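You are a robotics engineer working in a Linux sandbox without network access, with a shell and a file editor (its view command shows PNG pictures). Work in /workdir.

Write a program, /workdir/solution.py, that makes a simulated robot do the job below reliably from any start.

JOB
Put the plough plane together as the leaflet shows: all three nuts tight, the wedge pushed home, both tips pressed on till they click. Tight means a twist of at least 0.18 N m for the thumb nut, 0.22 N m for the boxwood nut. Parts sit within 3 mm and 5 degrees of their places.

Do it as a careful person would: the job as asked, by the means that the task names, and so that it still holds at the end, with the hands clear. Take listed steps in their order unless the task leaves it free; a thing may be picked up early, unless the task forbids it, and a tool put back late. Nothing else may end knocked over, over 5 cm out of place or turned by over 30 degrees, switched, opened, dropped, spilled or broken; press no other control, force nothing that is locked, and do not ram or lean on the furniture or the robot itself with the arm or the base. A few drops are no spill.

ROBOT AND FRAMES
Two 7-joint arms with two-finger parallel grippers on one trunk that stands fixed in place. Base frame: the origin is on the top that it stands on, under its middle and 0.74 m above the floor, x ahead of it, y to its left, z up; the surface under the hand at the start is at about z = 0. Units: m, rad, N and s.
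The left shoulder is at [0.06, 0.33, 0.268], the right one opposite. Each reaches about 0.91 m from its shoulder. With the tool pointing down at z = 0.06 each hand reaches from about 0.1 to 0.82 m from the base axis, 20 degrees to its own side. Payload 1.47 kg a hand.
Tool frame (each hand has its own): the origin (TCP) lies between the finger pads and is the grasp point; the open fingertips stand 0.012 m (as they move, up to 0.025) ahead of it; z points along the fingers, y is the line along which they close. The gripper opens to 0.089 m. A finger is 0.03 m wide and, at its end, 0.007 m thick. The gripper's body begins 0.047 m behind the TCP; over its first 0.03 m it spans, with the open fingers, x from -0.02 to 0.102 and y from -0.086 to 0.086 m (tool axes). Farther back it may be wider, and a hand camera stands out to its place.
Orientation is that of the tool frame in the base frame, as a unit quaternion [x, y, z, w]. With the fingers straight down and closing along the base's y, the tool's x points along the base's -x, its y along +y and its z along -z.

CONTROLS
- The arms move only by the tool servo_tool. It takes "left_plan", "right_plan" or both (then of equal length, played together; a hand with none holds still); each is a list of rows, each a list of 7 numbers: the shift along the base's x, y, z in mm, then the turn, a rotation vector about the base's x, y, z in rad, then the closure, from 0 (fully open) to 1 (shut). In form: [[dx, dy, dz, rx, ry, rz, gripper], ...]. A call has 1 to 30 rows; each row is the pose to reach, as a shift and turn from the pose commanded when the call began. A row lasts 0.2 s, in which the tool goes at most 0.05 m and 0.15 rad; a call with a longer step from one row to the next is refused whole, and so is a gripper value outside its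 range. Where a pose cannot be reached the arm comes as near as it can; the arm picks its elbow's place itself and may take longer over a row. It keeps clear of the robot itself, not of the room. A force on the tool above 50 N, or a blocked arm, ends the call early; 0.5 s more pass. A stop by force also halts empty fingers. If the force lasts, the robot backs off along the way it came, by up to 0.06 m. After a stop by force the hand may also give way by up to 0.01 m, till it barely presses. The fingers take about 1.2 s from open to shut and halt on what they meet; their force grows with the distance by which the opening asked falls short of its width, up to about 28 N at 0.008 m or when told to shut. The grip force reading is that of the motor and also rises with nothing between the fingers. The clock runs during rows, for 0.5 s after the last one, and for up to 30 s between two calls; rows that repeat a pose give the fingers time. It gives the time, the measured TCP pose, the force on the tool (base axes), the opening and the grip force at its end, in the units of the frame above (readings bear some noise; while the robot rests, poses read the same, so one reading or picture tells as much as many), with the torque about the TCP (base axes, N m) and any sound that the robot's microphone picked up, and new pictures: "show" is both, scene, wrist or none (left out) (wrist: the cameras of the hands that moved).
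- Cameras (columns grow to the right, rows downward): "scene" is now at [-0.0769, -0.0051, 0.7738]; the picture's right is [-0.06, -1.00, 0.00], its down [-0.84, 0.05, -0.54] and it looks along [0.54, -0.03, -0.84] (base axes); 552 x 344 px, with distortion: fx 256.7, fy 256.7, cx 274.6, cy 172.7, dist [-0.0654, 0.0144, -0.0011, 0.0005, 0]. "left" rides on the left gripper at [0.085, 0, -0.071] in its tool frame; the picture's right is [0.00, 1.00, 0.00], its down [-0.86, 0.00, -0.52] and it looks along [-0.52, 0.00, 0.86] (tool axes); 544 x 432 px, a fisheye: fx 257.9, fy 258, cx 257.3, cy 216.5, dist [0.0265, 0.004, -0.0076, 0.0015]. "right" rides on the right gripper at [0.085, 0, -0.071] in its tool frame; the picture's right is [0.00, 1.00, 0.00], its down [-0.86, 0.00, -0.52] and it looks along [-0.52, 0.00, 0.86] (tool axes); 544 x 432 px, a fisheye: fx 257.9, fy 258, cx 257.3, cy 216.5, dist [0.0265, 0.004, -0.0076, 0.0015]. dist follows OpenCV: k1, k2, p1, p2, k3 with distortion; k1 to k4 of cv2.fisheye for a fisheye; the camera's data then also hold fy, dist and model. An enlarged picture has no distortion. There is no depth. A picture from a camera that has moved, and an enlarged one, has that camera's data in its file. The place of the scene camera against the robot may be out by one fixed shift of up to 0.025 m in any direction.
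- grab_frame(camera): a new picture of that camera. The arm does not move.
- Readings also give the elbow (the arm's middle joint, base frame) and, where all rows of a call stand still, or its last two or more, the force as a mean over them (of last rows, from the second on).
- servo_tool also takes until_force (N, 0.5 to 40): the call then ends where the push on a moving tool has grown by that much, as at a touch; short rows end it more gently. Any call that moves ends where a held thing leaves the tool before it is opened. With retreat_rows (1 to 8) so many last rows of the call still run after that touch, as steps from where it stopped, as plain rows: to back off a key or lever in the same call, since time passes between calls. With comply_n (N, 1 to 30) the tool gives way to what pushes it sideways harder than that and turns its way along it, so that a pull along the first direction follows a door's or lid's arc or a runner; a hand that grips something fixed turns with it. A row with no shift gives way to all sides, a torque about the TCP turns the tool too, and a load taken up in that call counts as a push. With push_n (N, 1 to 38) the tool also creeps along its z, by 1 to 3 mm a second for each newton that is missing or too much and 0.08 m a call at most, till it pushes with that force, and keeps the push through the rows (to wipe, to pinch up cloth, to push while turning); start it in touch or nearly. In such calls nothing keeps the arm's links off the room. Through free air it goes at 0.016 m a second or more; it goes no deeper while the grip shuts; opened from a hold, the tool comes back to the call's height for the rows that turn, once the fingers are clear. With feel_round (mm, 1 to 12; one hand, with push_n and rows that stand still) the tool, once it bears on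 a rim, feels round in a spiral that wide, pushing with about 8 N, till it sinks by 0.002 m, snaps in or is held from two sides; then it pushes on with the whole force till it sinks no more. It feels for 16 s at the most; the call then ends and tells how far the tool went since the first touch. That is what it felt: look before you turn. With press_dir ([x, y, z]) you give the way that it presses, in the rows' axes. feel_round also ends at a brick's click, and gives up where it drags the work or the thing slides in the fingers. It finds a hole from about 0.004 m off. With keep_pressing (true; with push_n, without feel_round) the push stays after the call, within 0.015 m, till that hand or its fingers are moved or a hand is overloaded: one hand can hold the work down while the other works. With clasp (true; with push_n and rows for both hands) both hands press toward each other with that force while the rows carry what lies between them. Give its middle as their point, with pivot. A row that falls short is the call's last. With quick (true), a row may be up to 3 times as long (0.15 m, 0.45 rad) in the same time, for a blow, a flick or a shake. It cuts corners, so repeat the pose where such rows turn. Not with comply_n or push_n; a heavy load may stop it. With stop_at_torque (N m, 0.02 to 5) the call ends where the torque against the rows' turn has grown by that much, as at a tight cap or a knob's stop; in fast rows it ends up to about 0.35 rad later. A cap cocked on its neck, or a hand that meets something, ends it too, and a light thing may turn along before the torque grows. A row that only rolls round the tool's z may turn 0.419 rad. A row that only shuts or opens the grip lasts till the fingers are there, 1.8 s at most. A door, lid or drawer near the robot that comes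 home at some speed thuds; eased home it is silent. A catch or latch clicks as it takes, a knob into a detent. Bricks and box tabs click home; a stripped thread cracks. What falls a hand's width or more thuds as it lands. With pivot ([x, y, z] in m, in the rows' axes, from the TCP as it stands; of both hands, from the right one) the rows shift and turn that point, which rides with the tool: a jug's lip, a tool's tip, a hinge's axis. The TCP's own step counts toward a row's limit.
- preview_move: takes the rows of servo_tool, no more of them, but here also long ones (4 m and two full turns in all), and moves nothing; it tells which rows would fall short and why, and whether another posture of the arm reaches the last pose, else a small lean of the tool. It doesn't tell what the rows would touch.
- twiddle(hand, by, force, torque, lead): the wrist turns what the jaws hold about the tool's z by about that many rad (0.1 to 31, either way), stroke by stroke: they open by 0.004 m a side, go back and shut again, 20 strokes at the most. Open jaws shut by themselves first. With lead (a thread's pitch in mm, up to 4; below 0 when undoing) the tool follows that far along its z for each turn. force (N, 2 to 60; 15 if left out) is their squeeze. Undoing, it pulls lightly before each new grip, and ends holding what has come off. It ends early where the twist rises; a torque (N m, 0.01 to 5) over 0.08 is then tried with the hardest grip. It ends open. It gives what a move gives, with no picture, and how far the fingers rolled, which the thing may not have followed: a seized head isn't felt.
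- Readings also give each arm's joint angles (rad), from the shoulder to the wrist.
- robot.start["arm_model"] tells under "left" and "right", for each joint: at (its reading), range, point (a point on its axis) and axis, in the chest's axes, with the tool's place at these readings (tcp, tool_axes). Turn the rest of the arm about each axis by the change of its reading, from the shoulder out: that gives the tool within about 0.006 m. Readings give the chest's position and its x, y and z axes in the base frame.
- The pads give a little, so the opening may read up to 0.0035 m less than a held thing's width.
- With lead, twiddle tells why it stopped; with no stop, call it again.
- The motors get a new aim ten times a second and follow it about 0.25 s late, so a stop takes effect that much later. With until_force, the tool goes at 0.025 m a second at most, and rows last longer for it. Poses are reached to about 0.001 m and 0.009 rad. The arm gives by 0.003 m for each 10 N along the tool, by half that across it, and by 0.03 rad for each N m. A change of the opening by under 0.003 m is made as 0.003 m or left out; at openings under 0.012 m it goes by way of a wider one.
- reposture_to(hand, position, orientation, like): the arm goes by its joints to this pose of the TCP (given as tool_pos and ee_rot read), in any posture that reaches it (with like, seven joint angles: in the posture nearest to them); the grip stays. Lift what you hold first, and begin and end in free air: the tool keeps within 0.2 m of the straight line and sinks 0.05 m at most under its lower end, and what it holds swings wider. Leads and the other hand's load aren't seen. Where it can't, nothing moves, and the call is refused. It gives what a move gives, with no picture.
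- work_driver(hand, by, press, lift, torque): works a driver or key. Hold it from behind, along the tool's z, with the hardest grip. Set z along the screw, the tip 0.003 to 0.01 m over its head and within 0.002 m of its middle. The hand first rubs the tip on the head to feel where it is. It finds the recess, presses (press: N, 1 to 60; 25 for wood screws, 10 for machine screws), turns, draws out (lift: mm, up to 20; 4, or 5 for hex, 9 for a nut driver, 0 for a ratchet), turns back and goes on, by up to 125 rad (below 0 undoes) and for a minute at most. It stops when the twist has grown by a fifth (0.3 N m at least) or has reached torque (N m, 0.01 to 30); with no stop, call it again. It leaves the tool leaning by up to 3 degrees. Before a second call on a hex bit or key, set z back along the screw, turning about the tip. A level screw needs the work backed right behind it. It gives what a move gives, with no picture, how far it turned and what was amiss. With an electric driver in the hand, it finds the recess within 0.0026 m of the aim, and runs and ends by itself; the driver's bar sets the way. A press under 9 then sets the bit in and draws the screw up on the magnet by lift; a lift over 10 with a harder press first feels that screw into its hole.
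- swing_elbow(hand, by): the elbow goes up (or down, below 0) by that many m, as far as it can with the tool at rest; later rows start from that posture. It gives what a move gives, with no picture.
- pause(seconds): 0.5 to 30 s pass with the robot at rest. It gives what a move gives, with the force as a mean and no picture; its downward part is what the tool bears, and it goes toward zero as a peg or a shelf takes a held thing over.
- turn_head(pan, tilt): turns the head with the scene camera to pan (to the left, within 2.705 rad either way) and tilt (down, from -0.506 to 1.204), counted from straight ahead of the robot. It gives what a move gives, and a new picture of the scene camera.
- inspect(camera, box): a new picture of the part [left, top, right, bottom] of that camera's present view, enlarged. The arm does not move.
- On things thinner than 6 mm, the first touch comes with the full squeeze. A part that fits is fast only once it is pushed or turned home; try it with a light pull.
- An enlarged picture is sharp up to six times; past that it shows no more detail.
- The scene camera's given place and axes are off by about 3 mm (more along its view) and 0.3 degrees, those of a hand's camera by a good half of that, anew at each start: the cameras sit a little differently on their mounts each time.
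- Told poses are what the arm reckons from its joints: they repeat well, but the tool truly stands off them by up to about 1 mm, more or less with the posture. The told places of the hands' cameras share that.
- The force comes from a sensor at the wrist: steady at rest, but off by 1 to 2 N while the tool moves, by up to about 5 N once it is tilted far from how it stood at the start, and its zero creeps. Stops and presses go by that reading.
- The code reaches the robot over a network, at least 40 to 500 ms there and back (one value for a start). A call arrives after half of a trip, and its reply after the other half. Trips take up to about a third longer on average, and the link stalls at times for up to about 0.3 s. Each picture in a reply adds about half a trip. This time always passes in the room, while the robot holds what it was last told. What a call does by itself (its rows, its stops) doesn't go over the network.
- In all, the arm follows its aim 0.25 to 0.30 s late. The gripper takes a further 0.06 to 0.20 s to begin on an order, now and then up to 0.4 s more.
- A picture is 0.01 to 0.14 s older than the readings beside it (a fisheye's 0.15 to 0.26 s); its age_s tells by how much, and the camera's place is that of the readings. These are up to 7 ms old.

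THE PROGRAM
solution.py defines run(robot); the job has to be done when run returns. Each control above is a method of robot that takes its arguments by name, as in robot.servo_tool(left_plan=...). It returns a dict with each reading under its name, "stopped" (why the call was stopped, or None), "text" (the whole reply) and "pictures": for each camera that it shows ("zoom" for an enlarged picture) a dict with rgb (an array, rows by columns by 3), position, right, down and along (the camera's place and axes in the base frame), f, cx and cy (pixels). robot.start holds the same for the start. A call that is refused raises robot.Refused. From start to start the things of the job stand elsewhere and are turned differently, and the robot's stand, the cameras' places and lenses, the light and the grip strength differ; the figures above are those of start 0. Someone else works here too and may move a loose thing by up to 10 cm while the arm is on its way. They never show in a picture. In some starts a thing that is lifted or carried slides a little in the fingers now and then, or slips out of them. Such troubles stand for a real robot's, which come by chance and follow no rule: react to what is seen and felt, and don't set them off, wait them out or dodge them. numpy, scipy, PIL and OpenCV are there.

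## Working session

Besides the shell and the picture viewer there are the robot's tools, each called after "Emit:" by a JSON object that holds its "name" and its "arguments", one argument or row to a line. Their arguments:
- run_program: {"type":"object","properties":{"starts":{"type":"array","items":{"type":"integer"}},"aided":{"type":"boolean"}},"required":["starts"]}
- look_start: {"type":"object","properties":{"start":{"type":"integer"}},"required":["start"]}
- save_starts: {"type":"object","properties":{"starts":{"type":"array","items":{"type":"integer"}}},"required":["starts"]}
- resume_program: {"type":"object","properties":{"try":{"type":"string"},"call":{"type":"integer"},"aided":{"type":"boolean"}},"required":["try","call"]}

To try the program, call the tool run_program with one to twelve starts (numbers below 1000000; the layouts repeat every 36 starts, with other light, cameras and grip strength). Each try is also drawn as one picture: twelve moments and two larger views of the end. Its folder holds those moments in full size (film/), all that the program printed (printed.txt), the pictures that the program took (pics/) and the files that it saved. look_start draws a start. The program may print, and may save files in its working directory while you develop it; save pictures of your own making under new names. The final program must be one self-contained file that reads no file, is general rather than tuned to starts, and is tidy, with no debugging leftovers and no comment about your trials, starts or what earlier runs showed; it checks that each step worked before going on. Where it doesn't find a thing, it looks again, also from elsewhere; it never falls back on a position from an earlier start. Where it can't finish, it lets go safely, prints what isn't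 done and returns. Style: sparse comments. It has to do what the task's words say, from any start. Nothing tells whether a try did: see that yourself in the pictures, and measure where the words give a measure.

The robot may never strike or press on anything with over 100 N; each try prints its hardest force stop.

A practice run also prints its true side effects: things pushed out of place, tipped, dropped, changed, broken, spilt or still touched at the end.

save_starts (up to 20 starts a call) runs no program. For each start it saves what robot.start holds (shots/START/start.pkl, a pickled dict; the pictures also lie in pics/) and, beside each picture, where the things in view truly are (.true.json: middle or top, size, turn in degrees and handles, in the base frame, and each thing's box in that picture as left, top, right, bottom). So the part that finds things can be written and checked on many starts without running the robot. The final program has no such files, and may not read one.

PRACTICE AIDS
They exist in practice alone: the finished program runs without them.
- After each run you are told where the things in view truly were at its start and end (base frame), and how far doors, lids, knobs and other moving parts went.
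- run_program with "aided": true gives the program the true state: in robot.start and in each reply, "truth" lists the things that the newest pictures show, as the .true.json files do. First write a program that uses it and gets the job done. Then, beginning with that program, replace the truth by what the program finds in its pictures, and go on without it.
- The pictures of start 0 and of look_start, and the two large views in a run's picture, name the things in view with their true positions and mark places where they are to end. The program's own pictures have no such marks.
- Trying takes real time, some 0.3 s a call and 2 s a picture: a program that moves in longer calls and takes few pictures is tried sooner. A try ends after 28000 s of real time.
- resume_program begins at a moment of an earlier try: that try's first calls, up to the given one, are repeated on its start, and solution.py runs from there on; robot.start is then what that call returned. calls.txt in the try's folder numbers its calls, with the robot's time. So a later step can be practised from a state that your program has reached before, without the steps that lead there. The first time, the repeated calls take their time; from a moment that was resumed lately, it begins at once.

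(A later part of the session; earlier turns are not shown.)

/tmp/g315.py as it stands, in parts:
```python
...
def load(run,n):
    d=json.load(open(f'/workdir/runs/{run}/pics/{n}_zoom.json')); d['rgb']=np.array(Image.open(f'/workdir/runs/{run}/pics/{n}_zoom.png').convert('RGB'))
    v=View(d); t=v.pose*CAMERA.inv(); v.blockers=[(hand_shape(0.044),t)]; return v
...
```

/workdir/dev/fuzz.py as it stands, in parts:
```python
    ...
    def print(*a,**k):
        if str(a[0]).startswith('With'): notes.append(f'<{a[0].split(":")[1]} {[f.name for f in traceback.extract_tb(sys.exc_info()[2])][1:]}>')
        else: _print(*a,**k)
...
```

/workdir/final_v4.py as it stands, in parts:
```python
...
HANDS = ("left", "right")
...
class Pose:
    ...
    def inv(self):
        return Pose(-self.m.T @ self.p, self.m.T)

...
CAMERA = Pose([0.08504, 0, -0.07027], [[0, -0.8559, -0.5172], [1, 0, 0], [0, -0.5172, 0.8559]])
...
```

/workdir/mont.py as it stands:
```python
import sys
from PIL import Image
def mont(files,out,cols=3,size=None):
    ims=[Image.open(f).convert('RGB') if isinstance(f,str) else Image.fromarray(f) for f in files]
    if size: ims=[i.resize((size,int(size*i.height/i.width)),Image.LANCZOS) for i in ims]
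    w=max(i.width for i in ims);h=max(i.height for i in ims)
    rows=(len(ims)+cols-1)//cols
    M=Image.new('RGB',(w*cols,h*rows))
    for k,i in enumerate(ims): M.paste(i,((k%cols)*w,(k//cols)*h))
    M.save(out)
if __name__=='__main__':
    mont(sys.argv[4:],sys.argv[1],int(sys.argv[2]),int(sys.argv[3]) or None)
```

```bash
cd /workdir && python3 - <<'E'
import glob
from PIL import Image, ImageDraw
import numpy as np
from mont import mont
fs=sorted(glob.glob('runs/057_start332/film/*.png')); ims=[]
for f in fs:
    im=Image.open(f).convert('RGB'); W,H=im.size
    c=im.crop((int(W*.1),int(H*.18),int(W*.5),int(H*.8))).resize((400,388),Image.LANCZOS); d=ImageDraw.Draw(c)
    for x in (200,250,300): d.line([(x,0),(x,388)],fill=(0,255,255))
    d.text((4,4),f.split('/')[-1],fill=(255,255,0)); ims.append(np.array(c))
print(W,H); mont(ims,'pics/m332.png',4)
E
head -30 runs/057_start332/calls.txt | paste -sd' '; sed -n 66,84p runs/057_start332/calls.txt | paste -sd' '
```

```text
640 400
1 1.3 s inspect 2 2.1 s inspect 3 2.9 s inspect 4 4.8 s turn_head 5 6.3 s inspect 6 7.1 s inspect 7 7.8 s inspect 8 20.6 s reposture_to 9 24.4 s servo_tool 10 30.9 s servo_tool 11 34.2 s reposture_to 12 39.5 s servo_tool 13 42.2 s servo_tool 14 42.5 s inspect 15 43.0 s inspect 16 43.5 s inspect 17 43.9 s inspect 18 44.3 s inspect 19 44.7 s inspect 20 45.2 s inspect 21 45.7 s inspect 22 63.0 s inspect 23 63.5 s inspect 24 68.3 s servo_tool 25 69.9 s servo_tool 26 70.3 s inspect 27 73.2 s servo_tool 28 75.2 s servo_tool 29 77.9 s servo_tool 30 78.2 s inspect
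66 153.1 s servo_tool 67 154.3 s servo_tool 68 154.6 s inspect 69 159.8 s servo_tool 70 160.1 s inspect 71 160.6 s inspect 72 166.2 s reposture_to 73 168.3 s servo_tool 74 168.6 s inspect 75 176.5 s servo_tool 76 176.8 s inspect 77 186.0 s servo_tool 78 187.6 s servo_tool 79 193.8 s servo_tool 80 195.1 s servo_tool 81 195.4 s inspect 82 197.1 s servo_tool 83 198.9 s servo_tool 84 200.4 s servo_tool
```

View /workdir/pics/m332.png

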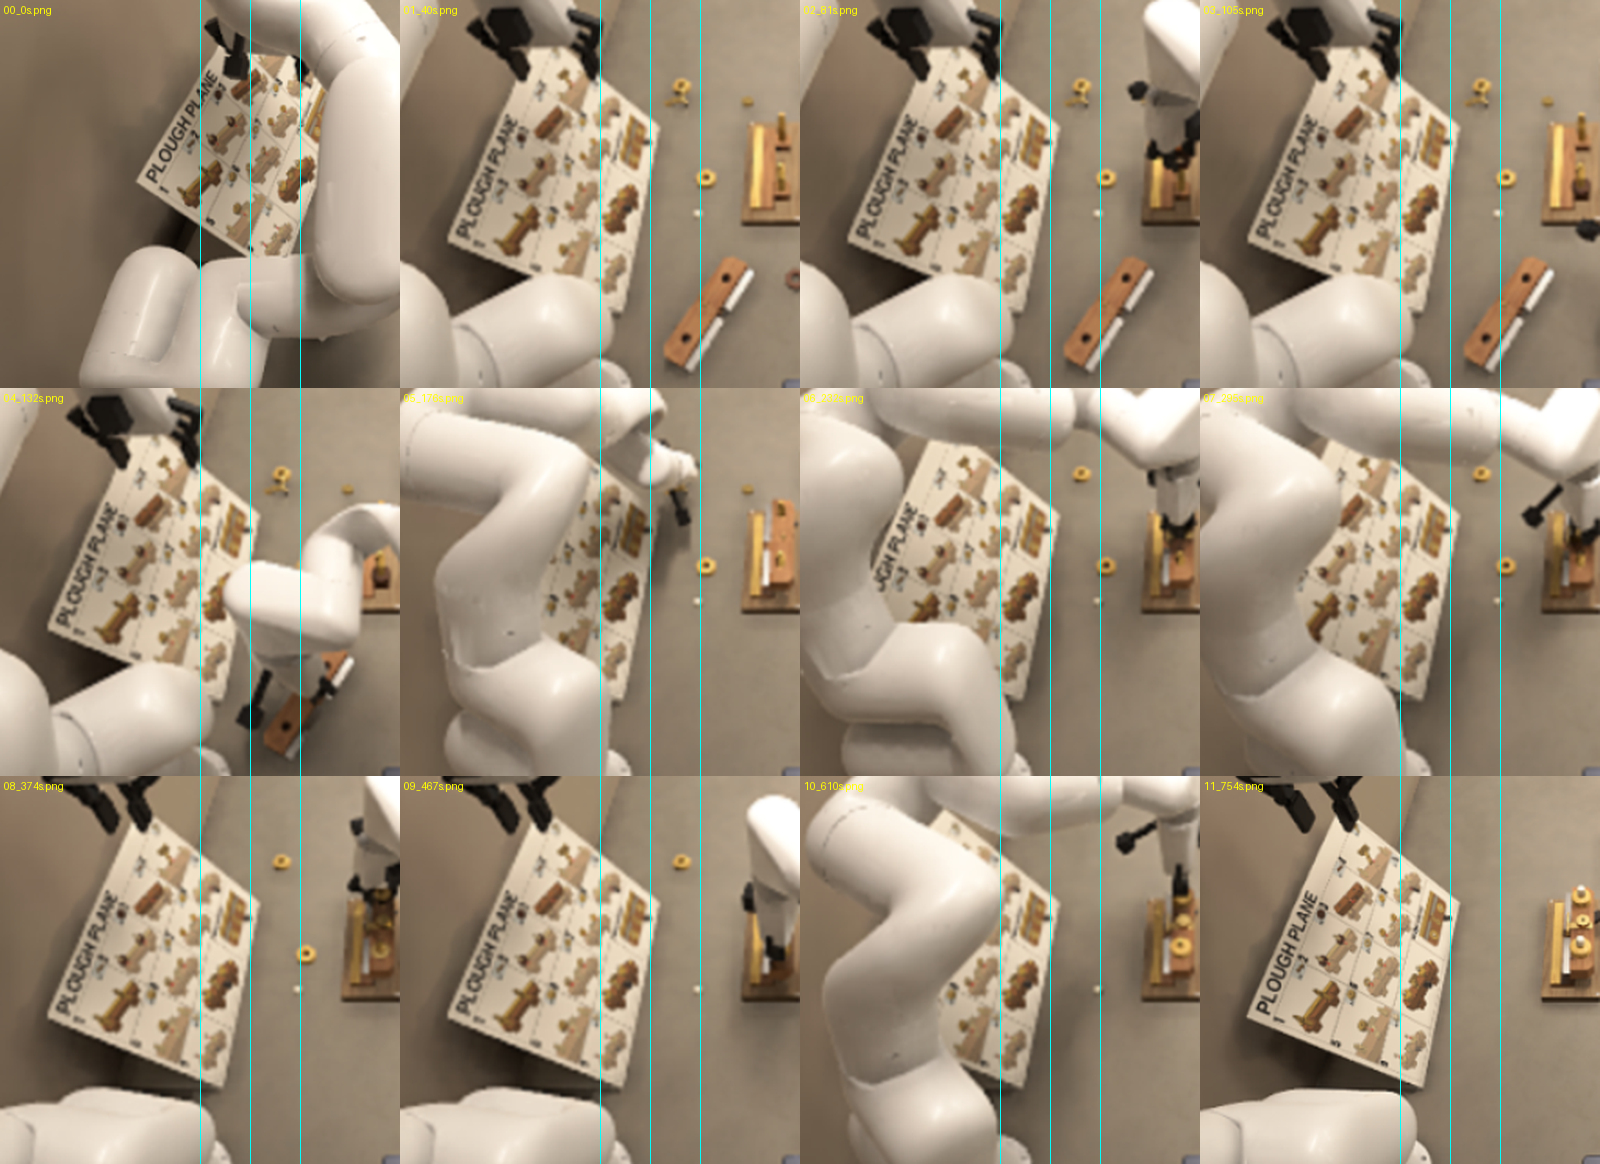

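```bash
cd /workdir && sed -n 783,1095p solution.py | sed -n 1,330p
```

```text
GIVE = 0.00035
SWERVES = grid([0, -0.015, 0.015], [0, -0.015, 0.015], [0, -0.13, 0.13])


class Rig:
    """The robot, with moves that are checked against the room before they are made."""

    def __init__(self, robot):
        self.robot = robot
        self.state = dict(robot.start)
        chest = np.array(self.state["chest position"])
        self.arms = {h: Arm(self.state["arm_model"][h], chest, side) for h, side in zip(HANDS, (1, -1))}
        self.room = Room()
        self.aim = {h: self.reading(h) for h in HANDS}
        self.closure = {h: 0.0 for h in HANDS}
        self.load = {h: np.zeros((0, 4)) for h in HANDS}
        self.lens = {name: View(picture) for name, picture in self.state["pictures"].items()}
        self.lens_error = {name: np.zeros(3) for name in self.lens}
        self.least_width = {h: -1.0 for h in HANDS}
        self.clicked, self.refused = False, []
        self.resting = {h: (arm.centres[:4], arm.radii[:4]) for h, arm in self.arms.items()}

    def call(self, name, **arguments):
        try:
            reply = getattr(self.robot, name)(**arguments)
        except self.robot.Refused as refusal:
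            raise Failed(f"{name} was refused: {refusal}")
        if "left_tool_pos" in reply:
            self.state = dict(reply)
        self.clicked |= "heard: snap" in reply["text"]
        return reply

    def reading(self, h):
        return Pose(self.state[h + "_tool_pos"], Rotation.from_quat(self.state[h + "_ee_rot"]).as_matrix())

    def pose(self, h):
        """Where the tool was last sent, which is steadier than its reading."""
        return self.aim[h]

    def joints(self, h):
        return np.array(self.state[h + "_joint angles"])

    def width(self, h):
        return self.state[h + "_grip_width"]

    def force(self, h):
        return np.array(self.state[h + "_force"])

    def twist(self, h):
        return self.state[h + "_ft_torque"][2]

    def row(self, h, pose, width=None):
        if width is not None:
            self.closure[h] = float(np.clip(1 - width / OPEN, 0, 1))
        here = self.pose(h)
        return [*map(float, (pose.p - here.p) / MM), *map(float, rotvec(pose.m @ here.m.T)), self.closure[h]]

    def servo(self, h, rows, **options):
        here = self.pose(h)
        reply = self.call("servo_tool", **{h + "_plan": rows}, **options)
        way, reading = [here] + [here.turned(row[3:6]).shifted(np.array(row[:3]) * MM) for row in rows], self.reading(h)
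        self.aim[h] = reading if reply["stopped"] else way[-1]
        if "on the row" in str(reply["stopped"]):
            self.aim[h] = min((x for a, b in zip(way, way[1:]) for x in steps(a, b, 0.0002)), key=lambda x: norm(x.p - reading.p))
        off, angle = self.aim[h].gap(reading)
        if off > 0.015 or angle > 0.05:
            self.aim[h] = reading
        self.check_hold(h)
        return reply

    def reckon(self, h):
        """Work out where the tool was last sent, from where it is and how hard it is pushed."""
        self.aim[h] = self.reading(h).shifted(-GIVE * self.force(h))

    def feel_round(self, h):
        """Bear down lightly in a spiral till the load sinks, and ease off where it got to."""
        if not self.servo(h, [self.row(h, self.pose(h))] * 3, push_n=5, feel_round=3)["stopped"]:
            self.reckon(h)
            self.move(h, self.reading(h))

    def check_hold(self, h):
        if self.width(h) < self.least_width[h]:
            raise Failed("the part slipped out of the fingers")

    def follow(self, h, poses, **options):
        while poses:
            here = self.pose(h)
            count = next((i for i, x in enumerate(poses[:30]) if here.gap(x)[1] > 2.8), 30)
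            lead = steps(here, poses[0], 0.048, 0.145)
            batch, poses = (lead + poses[1:count])[:30], (lead + poses[1:count])[30:] + poses[count:]
            reply = self.servo(h, [self.row(h, x) for x in batch], **options)
            if reply["stopped"]:
                break
        return reply

    def move(self, h, goal, step=0.04, rest=0, **options):
        return self.follow(h, steps(self.pose(h), goal, step) + [goal] * rest, **options)

    def shift(self, h, by, **options):
        return self.move(h, self.pose(h).shifted(by), **options)

    def grip(self, h, width):
        return self.servo(h, [self.row(h, self.pose(h), width)])

    def view(self, h, picture):
        """A hand camera's picture; its place also tells the tool's place better than the plain reading does."""
        view, tool = View(picture), self.reading(h)
        tool = self.aim[h] = tool.shifted(view.pose.p - tool(CAMERA.p))
        view.pose = view.pose.shifted(tool.m @ self.lens_error[h])
        view.blockers = [(hand_shape(self.width(h)), tool)]
        return view

    def zoom(self, camera, point, size):
        """An enlarged picture that takes in `size` round a point."""
        lens = self.lens[camera]
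        lens.pose = self.pose(camera) * CAMERA if camera in HANDS else lens.told.shifted(self.lens_error[camera])
        frame = vec(*lens.rgb.shape[1::-1])
        half = np.minimum(size / 2 / lens.pixel(point), frame / 2)
        middle = np.clip(lens.project(point), half, frame - half)
        picture = self.call("inspect", camera=camera, box=[int(x) for x in (*(middle - half), *(middle + half))])["pictures"]["zoom"]
        if camera in HANDS:
            return self.view(camera, picture)
        view = View(picture)
        view.pose = view.pose.shifted(self.lens_error[camera])
        return view

    def turn_head(self, pan, tilt):
        self.lens["scene"] = View(self.call("turn_head", pan=pan, tilt=tilt)["pictures"]["scene"])

    def balls(self, hands=HANDS):
        """The arms and the sockets behind their feet, as far as they may hide something."""
        sockets = [[*self.arms[h].shoulder[:2] - [0.08, 0], 0.05, 0.07] for h in HANDS]
        return np.vstack([sockets, *(np.c_[self.body(h)] for h in hands)])

    def hand_points(self, h, p, m, width=None, laden=True):
        balls = hand_balls(self.width(h) if width is None else width)
        balls = np.vstack([balls, self.load[h]]) if laden else balls
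        return np.einsum("nab,kb->nka", m, balls[:, :3]) + p[:, None], balls[:, 3]

    def body(self, h):
        here = self.pose(h)
        points, radii = self.hand_points(h, *stacked([here]))
        return np.vstack([self.arms[h].balls(self.joints(h))[0], points[0]]), np.r_[self.arms[h].radii, radii]

    def clearance(self, h, q, width=None, other=True):
        """Least room to spare for each posture, leaving out the small things that the fingers work among.

        The other arm counts as it stands or, without `other`, as it will when it is parked.
        """
        arm = self.arms[h]
        links = arm.balls(q)
        hand, radii = self.hand_points(h, *arm.forward(q), width)
        points, radii = np.concatenate([links[:, 4:], hand], 1), np.r_[arm.radii[4:], radii]
        room = [(self.room.far_things(points) - radii).min(1),
                (self.room.near_things(links[:, 7:]) - arm.radii[7:]).min(1)]
        outer = 12
        own = norm(points[:, outer:, None] - links[:, None, :7]) - radii[outer:, None] - arm.radii[:7]
        room.append(own.min((1, 2)))
        centres, sizes = self.body(opposite(h)) if other else self.resting[opposite(h)]
        big = sizes > 0.007
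        room.append((norm(points[:, :, None] - centres[big]) - radii[:, None] - sizes[big]).min((1, 2)) - 0.01)
        return np.min(room, 0)

    def way_clearance(self, h, p, m):
        points, radii = self.hand_points(h, p, m)
        return (self.room.near_things(points) - radii).min(1)

    def hand_clearance(self, h, p, m, width, skip=None):
        """Room to spare between the bare hand and what stands on the table, which itself may be grazed."""
        points, radii = self.hand_points(h, p, m, width, False)
        spare = (self.room.near_things(points, skip, False) - radii).min(1)
        return np.where((points[..., 2] - radii).min(1) > -0.0015, spare, -1.0)

    def trace(self, h, q, poses, strict=True):
        """The postures that the servo would pass through; None if it would fall short or, if strict, near a joint's limit."""
        arm, out = self.arms[h], []
        for x in poses:
            new, miss = arm.solve(q, x.p, x.m[None], steps=12)
            cramped = arm.leeway(new) < min(0, 1.2 * arm.leeway(q))
            if miss[0] > 1e-3 or strict and cramped or np.abs(new - q).max() > 0.6:
                return None
            q = new
            out.append(new[0])
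        return np.array(out)

    def safe(self, h, q, margin=0.012):
        if q is None:
            return False
        now = self.clearance(h, self.joints(h))[0]
        return self.clearance(h, q).min() >= min(margin, now - 0.006)

    def climb(self, h, pose, q):
        """For each of some heights, the steps that get hand and load there; they swerve where the arm is cramped."""
        arm, path, out = self.arms[h], [], {}
        points, radii = self.hand_points(h, *stacked([pose]))
        bottom = (points[0, :, 2] - radii).min()
        for height in (.05, .14, .22, .3):
            while bottom < height - 0.005:
                for swerves in (SWERVES[:1], SWERVES):
                    options = [pose.shifted([x, y, 0.02]).turned(UP * turn) for x, y, turn in swerves]
                    postures, miss = arm.solve(np.tile(q, (len(options), 1)), *stacked(options), steps=8)
                    cost = (6 * np.maximum(0, 0.028 - self.clearance(h, postures)) + 0.3 * np.maximum(0, 0.75 - postures[:, 3])
                            + 20 * miss + 2 * np.maximum(0, 0.03 - arm.leeway(postures)) + norm(swerves * [1, 1, 0.1]))
                    if cost[0] < 0.012:
                        break
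                    for share in (0.5, 1):
                        cost[1:] += self.way_clearance(h, *stacked([pose.toward(x, share) for x in options]))[1:] < 0.002
                pose, q, bottom = options[np.argmin(cost)], postures[np.argmin(cost)], bottom + 0.02
                path.append(pose)
            out[height] = list(path) or [pose]
        return out

    def plan(self, h, goal, then=()):
        """Legs that lead clear of everything to the goal, in a posture that also allows the poses in `then`."""
        arm, here, q0 = self.arms[h], self.pose(h), self.joints(h)
        sequel = [x for a, b in zip([goal, *then], then) for x in steps(a, b, 0.03, 0.3)]
        if here.gap(goal)[0] < 0.09 and here.gap(goal)[1] < 0.5 and norm((goal.p - here.p)[:2]) < 0.015:
            path = steps(here, goal)
            if self.safe(h, self.trace(h, q0, path + sequel)):
                return [("servo", path)]
        starts = {}
        for height, rise in self.climb(h, here, q0).items():
            first = self.trace(h, q0, rise, strict=False)
            if self.safe(h, first):
                starts[height] = rise[-1], hastened(here, rise), first[-1]
        ends = {height: (rise[-1], hastened(rise[-1], rise[-2::-1] + [goal]))
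                for height, rise in self.climb(h, goal, arm.postures([goal])[0][0]).items()}
        pairs = sorted(((a, b) for a in starts for b in ends), key=lambda pair: sum(pair) + 0.1 * abs(pair[0] - pair[1]))
        for by_joints in (False, True):
            for a, b in pairs:
                (start, rise, q), (end, fall) = starts[a], ends[b]
                for swivel in (0.0, 0.45, -0.45, 0.9) if by_joints else (0.0,):
                    q1, sound = arm.postures([end], swivel)
                    if not sound[0] or by_joints and any(norm(q1[0] - x) < 0.01 for x in self.refused):
                        continue
                    sweep = np.linspace(q, q1[0], 60)
                    p, m = arm.forward(sweep)
                    t = np.linspace(0, 1, len(p))[:, None]
                    line = start.p + t * (end.p - start.p)
                    if by_joints:
                        if (self.way_clearance(h, p, m).min() > 0.04 and norm(p - line).max() < 0.19 and self.safe(h, sweep, 0.015)
                                and self.safe(h, self.trace(h, q1, fall + sequel))):
                            return [("servo", rise), ("joints", end, q1[0]), ("servo", fall)]
                        continue
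                    for track in (line, p + (1 - t) * (start.p - p[0])):
                        track[:, 2] = np.maximum(track[:, 2], line[:, 2])
                        if self.way_clearance(h, track, m).min() < 0.012:
                            continue
                        path = rise + thinned([Pose(*x) for x in zip(track, m)]) + fall
                        trace = self.trace(h, q0, path + sequel)
                        if self.safe(h, trace) and abs(trace[len(path) - 1, 2]) < 0.9:
                            return [("servo", path)]
        return None

    def reposture(self, h, goal, joints):
        """Go to a pose by the joints; tells whether that went smoothly."""
        try:
            reply = self.call("reposture_to", hand=h, position=goal.p.tolist(), like=joints.tolist(),
                              orientation=Rotation.from_matrix(goal.m).as_quat().tolist())
        except Failed:
            self.refused.append(joints)
            return False
        self.aim[h] = self.reading(h)
        self.check_hold(h)
        return not reply["stopped"]

    def travel(self, h, goal, then=(), legs=None):
        for attempt in range(4):
            legs = legs if legs and not attempt else self.plan(h, goal, then)
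            if legs is None:
                raise Awkward(f"the {h} arm has no clear way")
            for kind, *leg in legs:
                if kind == "joints":
                    if not self.reposture(h, *leg):
                        break
                elif (len(legs) == 1 or self.pose(h).gap(leg[0][-1])[0] > 0.003) and self.follow(h, leg[0])["stopped"]:
                    break
            off, angle = self.reading(h).gap(goal)
            if off < 0.004 and angle < 0.03:
                self.refused = []
                return
            self.reckon(h)
        raise Failed(f"the {h} hand did not arrive")


def opposite(h):
    return HANDS[h == "left"]


def steps(a, b, step=0.045, turn=0.135):
    off, angle = a.gap(b)
    n = int(np.ceil(max(off / step, angle / turn, 1e-6)))
    return [a.toward(b, i / n) for i in range(1, n + 1)]


def hastened(start, poses):
    """The same path, with short steps in one straight line joined in pairs."""
    out = [start]
    for x, after in zip(poses, poses[1:]):
        if max(out[-1].toward(after, 0.5).gap(x)) > 1e-5 or out[-1].gap(after)[0] > 0.045 or out[-1].gap(after)[1] > 0.14:
            out.append(x)
    return out[1:] + poses[-1:]


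def thinned(poses):
    """The same path in even steps that each fit one row."""
    cost = np.cumsum([0] + [max(np.array(a.gap(b)) / (0.044, 0.132)) + 1e-9 for a, b in zip(poses, poses[1:])])
    marks = np.interp(np.linspace(0, cost[-1], int(cost[-1]) + 2)[1:], cost, np.arange(len(poses)))
    return [poses[min(int(t), len(poses) - 2)].toward(poses[min(int(t), len(poses) - 2) + 1], t - min(int(t), len(poses) - 2))
            for t in marks]


# ---------------------------------------------------------------- finding things
```

```bash
cd /workdir && python3 - <<'E'
import glob,json,os,numpy as np,re
src=open('final_v4.py').read(); exec(src)
rows=[]
for d in sorted(glob.glob('runs/05[0-7]_start*')):
    out=[]
    for h in HANDS:
        f=f'{d}/pics/000_{h}.json'
        if not os.path.exists(f): continue
        j=json.load(open(f)); m=np.array([j['right'],j['down'],j['along']]).T
        t=Pose(j['position'],Rotation.from_matrix(m).as_matrix())*CAMERA.inv(); out.append(np.round(t.p*1000).astype(int).tolist())
    s=int(d.split('start')[1]); calls=[l.split()[-1][:4] for l in open(d+'/calls.txt')][:16]
    rows.append((s%36,s,out,' '.join(c for c in calls if c!='insp')))
for r in sorted(rows): print(*r)
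E
```

```text
0 252 [[414, 206, 322], [437, -151, 286]] serv serv serv serv
0 252 [[414, 206, 322], [437, -151, 286]] serv serv serv serv
0 252 [[414, 206, 322], [437, -151, 286]] serv serv serv serv
0 324 [[436, 160, 293], [423, -189, 284]] repo serv serv
1 253 [[378, 104, 354], [354, -170, 346]] repo serv serv
1 289 [[354, 170, 330], [403, -226, 332]] serv serv serv serv
1 325 [[431, 168, 264], [363, -151, 320]] repo serv serv
2 254 [[444, 127, 262], [416, -199, 256]] serv serv serv serv
2 254 [[444, 127, 262], [416, -199, 256]] serv serv serv serv
2 290 [[441, 140, 257], [338, -199, 346]] serv serv serv serv
2 290 [[441, 140, 257], [338, -199, 346]] serv serv serv serv
2 326 [[375, 113, 350], [401, -228, 264]] turn turn turn serv
2 362 [[383, 82, 344], [344, -189, 357]] turn serv serv serv serv
3 255 [[361, 151, 360], [435, -156, 296]] repo serv serv
3 327 [[350, 177, 335], [431, -168, 288]] repo serv serv
4 256 [[385, 73, 339], [378, -267, 317]] serv serv serv serv
4 328 [[449, 108, 262], [381, -264, 347]] serv serv serv serv
5 329 [[407, 223, 309], [424, -187, 307]] serv serv serv serv
6 330 [[368, 132, 304], [350, -176, 358]] serv serv serv serv
7 331 [[425, 186, 297], [348, -180, 354]] serv serv serv serv
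8 260 [[433, 323, 276], [372, -121, 304]] serv serv serv serv
8 260 [[433, 323, 276], [372, -121, 304]] serv serv serv serv
8 296 [[419, 325, 270], [383, -76, 363]] serv serv serv serv
8 332 [[439, 307, 274], [444, -131, 269]] turn repo serv serv repo serv serv
9 261 [[352, 171, 326], [361, -149, 329]] serv serv serv serv
9 261 [[352, 171, 326], [361, -149, 329]] serv serv serv serv
9 333 [[356, 162, 354], [433, -161, 279]] repo serv serv
10 262 [[433, 165, 269], [365, -137, 325]] serv serv serv serv
10 262 [[433, 165, 269], [365, -137, 325]] serv serv serv serv
10 334 [[374, 117, 305], [432, -164, 273]] repo serv serv
11 335 [[375, 114, 295], [406, -223, 308]] serv serv serv serv
12 300 [[447, 119, 282], [421, -191, 287]] serv serv serv serv
13 301 [[372, 122, 356], [431, -168, 300]] repo serv serv
14 302 [[413, 209, 355], [367, -137, 315]] serv serv serv serv
15 303 [[458, 190, 268], [364, -146, 327]] serv serv serv serv
16 232 [[350, 177, 360], [371, -127, 329]] serv serv serv serv
16 304 [[351, 174, 330], [365, -144, 323]] serv serv serv serv
17 233 [[335, 204, 364], [371, -123, 321]] serv serv serv serv
17 269 [[402, 232, 266], [369, -133, 327]] serv serv serv serv
17 269 [[402, 232, 266], [369, -133, 327]] serv serv serv serv
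17 305 [[399, 235, 317], [375, -117, 338]] serv serv serv serv
18 234 [[375, 109, 363], [363, -143, 342]] serv serv serv serv
18 306 [[438, 148, 282], [417, -198, 274]] serv serv serv serv
19 235 [[445, 129, 269], [387, -256, 315]] serv serv serv serv
19 307 [[368, 133, 341], [388, -251, 259]] serv serv serv serv
20 236 [[431, 167, 279], [435, -159, 262]] repo serv serv
20 308 [[354, 166, 340], [416, -202, 318]] serv serv serv serv
21 237 [[362, 149, 318], [393, -243, 295]] turn serv serv serv serv
21 309 [[436, 152, 255], [343, -189, 351]] serv serv serv serv
22 238 [[439, 148, 264], [413, -206, 256]] serv serv serv serv
22 238 [[439, 148, 264], [413, -206, 256]] serv serv serv serv
22 310 [[439, 145, 279], [437, -154, 255]] repo serv serv
23 239 [[439, 148, 284], [408, -220, 302]] serv serv serv serv
23 311 [[453, 96, 260], [446, -331, 343]] serv serv serv serv
24 240 [[395, 505, 305], [387, 58, 337]] serv serv serv
24 312 [[382, 465, 293], [459, 63, 267]] serv serv serv
25 241 [[418, 198, 285], [424, -183, 294]] serv serv serv serv
25 313 [[434, 162, 287], [410, -215, 292]] serv serv serv serv
26 242 [[382, 89, 359], [420, -197, 257]] repo serv serv
26 314 [[433, 165, 265], [348, -181, 338]] repo serv serv
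27 243 [[348, 181, 335], [438, -150, 295]] serv repo serv serv
27 315 [[357, 160, 363], [371, -121, 332]] serv serv serv serv
28 244 [[381, 90, 326], [351, -171, 333]] serv serv serv serv
28 316 [[434, 160, 279], [420, -196, 315]] serv serv serv serv
29 245 [[432, 167, 258], [394, -241, 271]] serv serv serv serv
29 245 [[432, 167, 258], [394, -241, 271]] serv serv serv serv
29 281 [[429, 174, 261], [360, -156, 336]] serv serv serv serv
29 281 [[429, 174, 261], [360, -156, 336]] serv serv serv serv
29 281 [[429, 174, 261], [360, -156, 336]] serv serv serv serv
29 317 [[371, 127, 322], [416, -205, 293]] serv serv serv serv
29 317 [[371, 127, 322], [416, -205, 293]] serv serv serv serv
29 317 [[371, 127, 322], [416, -205, 293]] serv serv serv serv
29 353 [[368, 136, 323], [415, -205, 303]] serv serv serv serv
29 353 [[368, 136, 323], [415, -205, 303]] serv serv serv serv
29 353 [[368, 136, 323], [415, -205, 303]] serv serv serv serv
29 389 [[439, 143, 295], [411, -211, 304]] serv serv serv serv
29 425 [[377, 109, 356], [428, -176, 306]] serv serv serv serv
29 461 [[372, 126, 347], [407, -223, 267]] serv serv serv serv
29 497 [[362, 148, 342], [400, -232, 315]] serv serv serv serv
30 246 [[396, 240, 290], [359, -159, 329]] serv serv serv serv
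30 318 [[420, 191, 293], [357, -160, 349]] serv serv serv serv
31 247 [[405, 223, 269], [366, -138, 315]] serv serv serv serv
31 319 [[420, 192, 311], [426, -179, 288]] serv serv serv serv
32 248 [[422, 189, 271], [416, -203, 301]] serv serv serv serv
32 320 [[372, 125, 333], [348, -179, 338]] serv serv serv serv
33 249 [[425, 180, 300], [395, -240, 326]] serv serv serv serv
33 321 [[430, 172, 288], [395, -240, 312]] serv serv serv serv
34 250 [[440, 143, 269], [423, -186, 266]] serv serv serv serv
34 322 [[373, 120, 338], [493, -219, 284]] turn serv repo serv serv
35 251 [[370, 129, 327], [550, -316, 255]] serv serv serv serv
35 287 [[423, 185, 271], [330, -208, 356]] serv serv serv serv
35 323 [[441, 139, 286], [407, -218, 305]] repo serv serv
```

Emit:
{"name": "save_starts", "arguments": {
  "starts": [332,368,404,440,476,512,548,584,620,656,692,728,348,384,420,456,358,359,394,395]
}}

```text
shots/332: start.pkl, pics/000_scene.true.json, pics/000_right.true.json, pics/000_left.true.json
shots/368: start.pkl, pics/000_scene.true.json, pics/000_right.true.json, pics/000_left.true.json
shots/404: start.pkl, pics/000_scene.true.json, pics/000_right.true.json, pics/000_left.true.json
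shots/440: start.pkl, pics/000_scene.true.json, pics/000_right.true.json, pics/000_left.true.json
shots/476: start.pkl, pics/000_scene.true.json, pics/000_right.true.json, pics/000_left.true.json
shots/512: start.pkl, pics/000_scene.true.json, pics/000_right.true.json, pics/000_left.true.json
shots/548: start.pkl, pics/000_scene.true.json, pics/000_right.true.json, pics/000_left.true.json
shots/584: start.pkl, pics/000_scene.true.json, pics/000_right.true.json, pics/000_left.true.json
shots/620: start.pkl, pics/000_scene.true.json, pics/000_right.true.json, pics/000_left.true.json
shots/656: start.pkl, pics/000_scene.true.json, pics/000_right.true.json, pics/000_left.true.json
shots/692: start.pkl, pics/000_scene.true.json, pics/000_right.true.json, pics/000_left.true.json
shots/728: start.pkl, pics/000_scene.true.json, pics/000_right.true.json, pics/000_left.true.json
shots/348: start.pkl, pics/000_scene.true.json, pics/000_right.true.json, pics/000_left.true.json
shots/384: start.pkl, pics/000_scene.true.json, pics/000_right.true.json, pics/000_left.true.json
shots/420: start.pkl, pics/000_scene.true.json, pics/000_right.true.json, pics/000_left.true.json
shots/456: start.pkl, pics/000_scene.true.json, pics/000_right.true.json, pics/000_left.true.json
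shots/358: start.pkl, pics/000_scene.true.json, pics/000_right.true.json, pics/000_left.true.json
shots/359: start.pkl, pics/000_scene.true.json, pics/000_right.true.json, pics/000_left.true.json
shots/394: start.pkl, pics/000_scene.true.json, pics/000_right.true.json, pics/000_left.true.json
shots/395: start.pkl, pics/000_scene.true.json, pics/000_right.true.json, pics/000_left.true.json
```

```bash
cd /workdir && cat dev/mock.py | head -100; ls shots | wc -l; sed -n 126,235p solution.py
```

```text
"""Kinematic dry run of the planner on saved layouts: python3 dev/mock.py [-v] [-jN] starts...   (-jN: jitter seed N)"""
PIECES=('a_geom','b_arm','d_shape','e_parts','c_rig','f_find','g_plan','h_job')
exec(open('/workdir/dev/lib.py').read())
exec(open('/workdir/dev/data.py').read())
from tab import things
import traceback
VERB='-v' in sys.argv
JIT=[int(x[2:]) for x in sys.argv if x.startswith('-j')]
class Mock:
    class Refused(Exception): pass
    def __init__(s,n):
        s.start=start(n); s.st={k:v for k,v in s.start.items() if k!='pictures'}; s.t=0; s.n=0; s.worst=(1,None); s.notes=[]
    def set(s,h,q):
        p,m=s.job.rig.arms[h].forward(q); s.st[h+'_joint angles']=np.array(q).ravel(); s.st[h+'_tool_pos']=p[0]; s.st[h+'_ee_rot']=Rotation.from_matrix(m[0]).as_quat()
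    def reply(s,**k): s.n+=1; return {**s.st,'stopped':None,'text':'heard: snap',**k}
    def servo_tool(s,left_plan=None,right_plan=None,**o):
        stopped=None; fr=[f.name for f in traceback.extract_stack()]
        for h,plan in(('left',left_plan),('right',right_plan)):
            if plan is None: continue
            assert 1<=len(plan)<=30
            T=s.job.rig.pose(h); q=np.array(s.st[h+'_joint angles']); last=np.zeros(7); Q=[]
            if 'until_force' in o and fr[-5] in('press','drive_wedge','set_tip','start_nut'): plan=plan[:max(1,len(plan)//3)]; stopped='force'
            for r in plan:
                r=np.array(r); assert norm(r[:3]-last[:3])<=50.01 and norm(rotvec(rot(r[3:6])@rot(last[3:6]).T))<=(0.42 if norm(r[:3]-last[:3])<.5 else 0.1501),(r,last,fr)
                s.t+=max(.2,norm(r[:3]-last[:3])/25 if 'until_force' in o else 0); last=r
                q,miss=s.job.rig.arms[h].solve(q,T.p+r[:3]*MM,(rot(r[3:6])@T.m)[None]); Q.append(q[0])
                if miss[0]>.002 or not ((q>s.job.rig.arms[h].low)&(q<s.job.rig.arms[h].high)).all(): s.notes.append(f'SHORT({fr[-5]})')
            c=s.job.rig.clearance(h,np.array(Q)).min()
            if c<s.worst[0] and s.n>3: s.worst=(round(c,3),s.step,h,fr[-5])
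            s.set(h,q); w=OPEN*(1-r[6])
            f=sys._getframe()
            while f and not isinstance(f.f_locals.get('grasp'),Grasp): f=f.f_back
            if s.job.carried: w=max(w,s.job.grasp.width)
            elif r[6]>.99 and 'take' in fr and fr[-4]=='grip': w=f.f_locals['grasp'].width
            s.st[h+'_force']=[0,0,-5 if 'start_nut' in fr and len(plan)==4 and not o else 0]
            s.t+=.9+abs(w-s.st[h+'_grip_width'])*13; s.st[h+'_grip_width']=w
            if VERB: print('   servo',fr[-6:-3],h,len(plan),s.st[h+'_tool_pos'],q[0],round(c,3))
        if 'stop_at_torque' in o and 'roll' in fr: stopped='the torque grew'
        return s.reply(stopped=stopped)
    def reposture_to(s,hand,position,orientation,like):
        s.t+=4; s.set(hand,np.array(like)); s.jumps=getattr(s,'jumps',0)+1
        if VERB: print('   reposture',hand,np.array(like))
        return s.reply()
    def twiddle(s,**k): s.t+=12; return s.reply(stopped='rose to the torque')
class V: blockers=[]; pose=Pose([0,0,1])
def borrowed(*a): return 0
def zoom(rig,*a): rig.robot.t+=.7; return V()
Rig.zoom=zoom
def fit(views,shape,pose,*a,**k): return pose,1.0
Job.search=lambda s,*a,**k:None
Job.lie_of=lambda s,part,view,pose:(pose,1.0)
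def _gap(s,seat): seat.part.pose=seat.place; return -0.002
Job.gap=_gap
Job.sight=lambda s,seat:(seat.place,1.0)
def why(rig,h,goal,then):
    arm,here,q0=rig.arms[h],rig.pose(h),rig.joints(h)
    print('  here',here.p,q0,'goal',goal.p,'yaw',round(heading(goal.m[:,0]),2),'tilt',round(goal.tilt,2),'now',rig.clearance(h,q0))
    sequel=[x for a,b in zip([goal,*then],then) for x in steps(a,b,0.03)]
    c=lambda q: None if q is None else round(float(rig.clearance(h,q).min()),3)
    for hs in(.05,.14,.22):
        r=rig.climb(h,here,q0)[hs]; f=rig.climb(h,goal,arm.postures([goal])[0][0])[hs]; start,end=r[-1],f[-1]; first=r and rig.trace(h,q0,r); print('  ',hs,start.p,end.p,'rise',r and c(first),'fall',bool(f))
        if first is None or not f: continue
        for sw in(0,.45,-.45,.9):
            q1,ok=arm.postures([end],sw)
            if ok[0]:
                sweep=np.linspace(first[-1],q1[0],60); print('     sw',sw,q1[0],'way',round(rig.way_clearance(h,*arm.forward(sweep)).min(),3),'sweep',c(sweep),'fall',c(rig.trace(h,q1,f[::-1]+[goal]+sequel)))
_go=Job.go
def go(self,h,options):
    if '-w' in sys.argv and options and not any(self.rig.plan(h,*o) for o in options[:8]): why(self.rig,h,*options[0])
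    return _go(self,h,options)
Job.go=go
_print=print
for n in [int(x) for x in sys.argv[1:] if x[0]!='-']:
    m=Mock(n); job=m.job=Job(m); T=things(n if n%36 else 36) ; T=things(n)+([{'name':'arm tip','centre':[.63,.105,.009],'yaw':0}] if n==0 else []); from_truth(job.room,T); t=time.time(); notes=m.notes
    if JIT:
        rng=np.random.default_rng(JIT[0]*100+n)
        for p in job.room.parts:
            if p.kind is WASHER or p.pose.p[2]>0: continue
            for k in range(20):
                x=flat(p.pose.p+level(rng.uniform(0,7))*rng.uniform(.03,.1),p.pose.yaw+rng.uniform(-.7,.7)); c=x(p.kind.corners)
                if job.room.near_things(c,p,False).min()>.008 and job.room.far_things(c).min()>.015 and min(norm(x.p-job.rig.arms[h].shoulder*[1,1,0]) for h in HANDS)>.17 and norm(x.p)<.88: p.pose=x; break
    for h in HANDS: m.set(h,m.st[h+'_joint angles']); job.rig.aim[h]=job.rig.reading(h)
    f0=job.shelve
    job.shelve=lambda kind:(notes.append('F'+kind.name[:2]*(kind.name!=m.step)),f0(kind))
    def print(*a,**k):
        if str(a[0]).startswith('With'): notes.append(f'<{a[0]} {[f.name for f in traceback.extract_tb(sys.exc_info()[2])][1:]}>')
        else: _print(*a,**k)
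    try:
        m.step='park'; job.park(opposite(job.free_hand)); job.park(job.free_hand)
        for seat in job.seats:
            m.step=seat.kind.name
            if VERB: print(seat.kind.name)
            job.fill(seat); notes.append(job.grasp.hand[0]+(f'{job.grasp.stance[1]}' if job.grasp.stance and job.grasp.stance[1] else '')+(f'/{seat.sweep:.1f}' if seat.sweep else '')+' ')
        m.step='end'; job.withdraw(job.seats[0])
    except Failed as e: notes.append(f'FAIL {m.step}: {e}')
    _print(n,f't{m.t:.0f} n{m.n} j{getattr(m,"jumps",0)} cpu{time.time()-t:.0f}',m.worst,''.join(dict.fromkeys(notes) if 'FAIL' in notes[-1] else notes)[:700].replace('np.float64',''),flush=True)
60
OPEN = 0.089
CAMERA = Pose([0.08504, 0, -0.07027], [[0, -0.8559, -0.5172], [1, 0, 0], [0, -0.5172, 0.8559]])


def finger_reach(width):
    """How far the fingertips stand ahead of the TCP at this opening."""
    side = 0.0355 - (OPEN - width) / 2
    return np.sqrt(0.055 ** 2 - side ** 2) - 0.030


@lru_cache
def hand_balls(width):
    """The gripper as rows of x, y, z, radius in the tool frame."""
    tip, half = finger_reach(width), width / 2
    groups = [(grid([-.012, -.004, .004, .012], [-half - .0035, half + .0035], tip - vec(.003, .010, .019, .03)), .0038),
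              (grid([-.0045, .0045], [-half - .009, half + .009], tip - vec(.017, .027)), .0052),
              (grid([-.008, .008], [-half - .011, half + .011], tip - vec(.042, .052)), .0095),
              (grid([0], [-half - .022, half + .022], [tip - .062]), .020),
              (grid([-.009, .009], [-half - .031, half + .031], [tip - .066]), .012),
              (grid([-.012, .012], [-.024, 0, .024], [-.061]), .014),
              (grid([0], [-.04, .04], [-.08]), .026),
              (grid([0], [-.02, .02], [-.085, -.12]), .038),
              (grid([-.045, .05], [0], [-.095]), .022),
              (grid([.087], [0], [-.082]), .024)]
    return np.vstack([np.c_[p, np.full(len(p), r)] for p, r in groups])


class Arm:
    """Kinematics of one arm, for many postures at once."""

    def __init__(self, model, chest, side):
        self.at = np.array(model["at"])
        self.low, self.high = np.array(model["range"]).T
        self.points = np.array(model["point"]) + chest
        self.axes = unit(model["axis"])
        self.cross = np.array([np.cross(a, np.eye(3)).T for a in self.axes])
        self.tool = Pose(np.array(model["tcp"]) + chest, Rotation.from_matrix(np.array(model["tool_axes"]).T).as_matrix())
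        self.side = side
        self.shoulder, top, elbow, wrist, flange = self.points[[1, 2, 3, 4, 6]]
        out = self.axes * side
        upper = unit(top - self.shoulder)
        fore = self.axes[4] * np.sign(self.axes[4] @ (wrist - elbow))
        knee = wrist - fore * (fore @ (wrist - elbow))
        z = self.tool.m[:, 2]
        s = self.shoulder
        balls = [(0, s - .22 * UP, .07), (0, s - .14 * UP, .055), (0, s - .07 * UP, .06), (1, s, .062),
                 (2, s - .08 * out[1], .06), (2, s - .05 * out[1] + .09 * upper, .06), (2, s + .17 * upper, .052),
                 (3, s + .22 * upper + .03 * out[3], .052), (3, elbow + .075 * out[3], .055), (4, elbow, .055),
                 (4, knee, .055), (4, knee + .07 * fore, .05), (4, knee + .14 * fore, .048),
                 (5, knee + .2 * fore + .015 * out[5], .046), (5, knee + .27 * fore + .045 * out[5], .04),
                 (5, wrist + .04 * out[5], .048), (6, wrist, .048), (6, flange - .10 * z, .052),
                 (6, flange - .05 * z, .045), (6, flange, .043)]
        self.links = [b[0] for b in balls]
        self.centres = np.array([b[1] for b in balls])
        self.radii = np.array([b[2] for b in balls])

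    def frames(self, q):
        a = np.atleast_2d(q) - self.at
        k = self.cross
        turns = np.eye(3) + np.sin(a)[..., None, None] * k + (1 - np.cos(a))[..., None, None] * (k @ k)
        shifts = self.points - np.einsum("njab,jb->nja", turns, self.points)
        m, t = [np.tile(np.eye(3), (len(a), 1, 1))], [np.zeros((len(a), 3))]
        for j in range(7):
            t.append(t[-1] + np.einsum("nab,nb->na", m[-1], shifts[:, j]))
            m.append(m[-1] @ turns[:, j])
        return np.stack(m, 1), np.stack(t, 1)

    def forward(self, q):
        m, t = self.frames(q)
        return m[:, 7] @ self.tool.p + t[:, 7], m[:, 7] @ self.tool.m

    def solve(self, q, p, m, steps=25, hold=()):
        """Least-change inverse kinematics, as the servo does it; the joints in `hold` stay."""
        q = np.array(np.atleast_2d(q), float)
        for step in range(steps + 1):
            fm, ft = self.frames(q)
            here = fm[:, 7] @ self.tool.p + ft[:, 7]
            turn = Rotation.from_matrix(m @ (fm[:, 7] @ self.tool.m).transpose(0, 2, 1)).as_rotvec()
            miss = np.c_[p - here, 0.3 * turn]
            if step == steps or norm(miss).max() < 2e-4:
                return q, norm(miss)
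            axes = np.einsum("njab,jb->nja", fm[:, :7], self.axes)
            origins = np.einsum("njab,jb->nja", fm[:, :7], self.points) + ft[:, :7]
            jac = np.concatenate([np.cross(axes, here[:, None] - origins), 0.3 * axes], 2)
            jac[:, list(hold)] = 0
            dq = (jac @ np.linalg.solve(jac.transpose(0, 2, 1) @ jac + 1e-4 * np.eye(6), miss[..., None]))[..., 0]
            q += dq / np.maximum(1, np.abs(dq).max(1, keepdims=True) / 0.4)

    def postures(self, poses, swivel=0.0):
        """Elbow-up postures for these poses, and which of them are sound."""
        p, m = stacked(poses)
        d = p - 0.2 * m[:, :, 2] - self.shoulder
        bearing = np.arctan2(d[:, 1], d[:, 0])
        q = np.tile(vec(0, 0.2, 0, 2.0, 0, 1.0, 0), (len(p), 1))
        q[:, 0] = -self.side * bearing - 0.8 * swivel
        q[:, 2] = swivel
        q[:, 6] = -self.side * wrap(bearing - np.arctan2(m[:, 1, 0] + m[:, 0, 1], m[:, 0, 0] - m[:, 1, 1]))
        q, miss = self.solve(q, p, m, hold=[2])
        q[:, 6] = wrap(q[:, 6])
        return q, (miss < 1e-3) & (self.leeway(q) > 0)

    def leeway(self, q):
        """How far the joints are from their limits, and the elbow from being too straight."""
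        return np.minimum(np.minimum(q - self.low, self.high - q).min(-1) - 0.06, q[..., 3] - 0.62)

    def balls(self, q):
        m, t = self.frames(q)
        return np.einsum("nkab,kb->nka", m[:, self.links], self.centres) + t[:, self.links]
```

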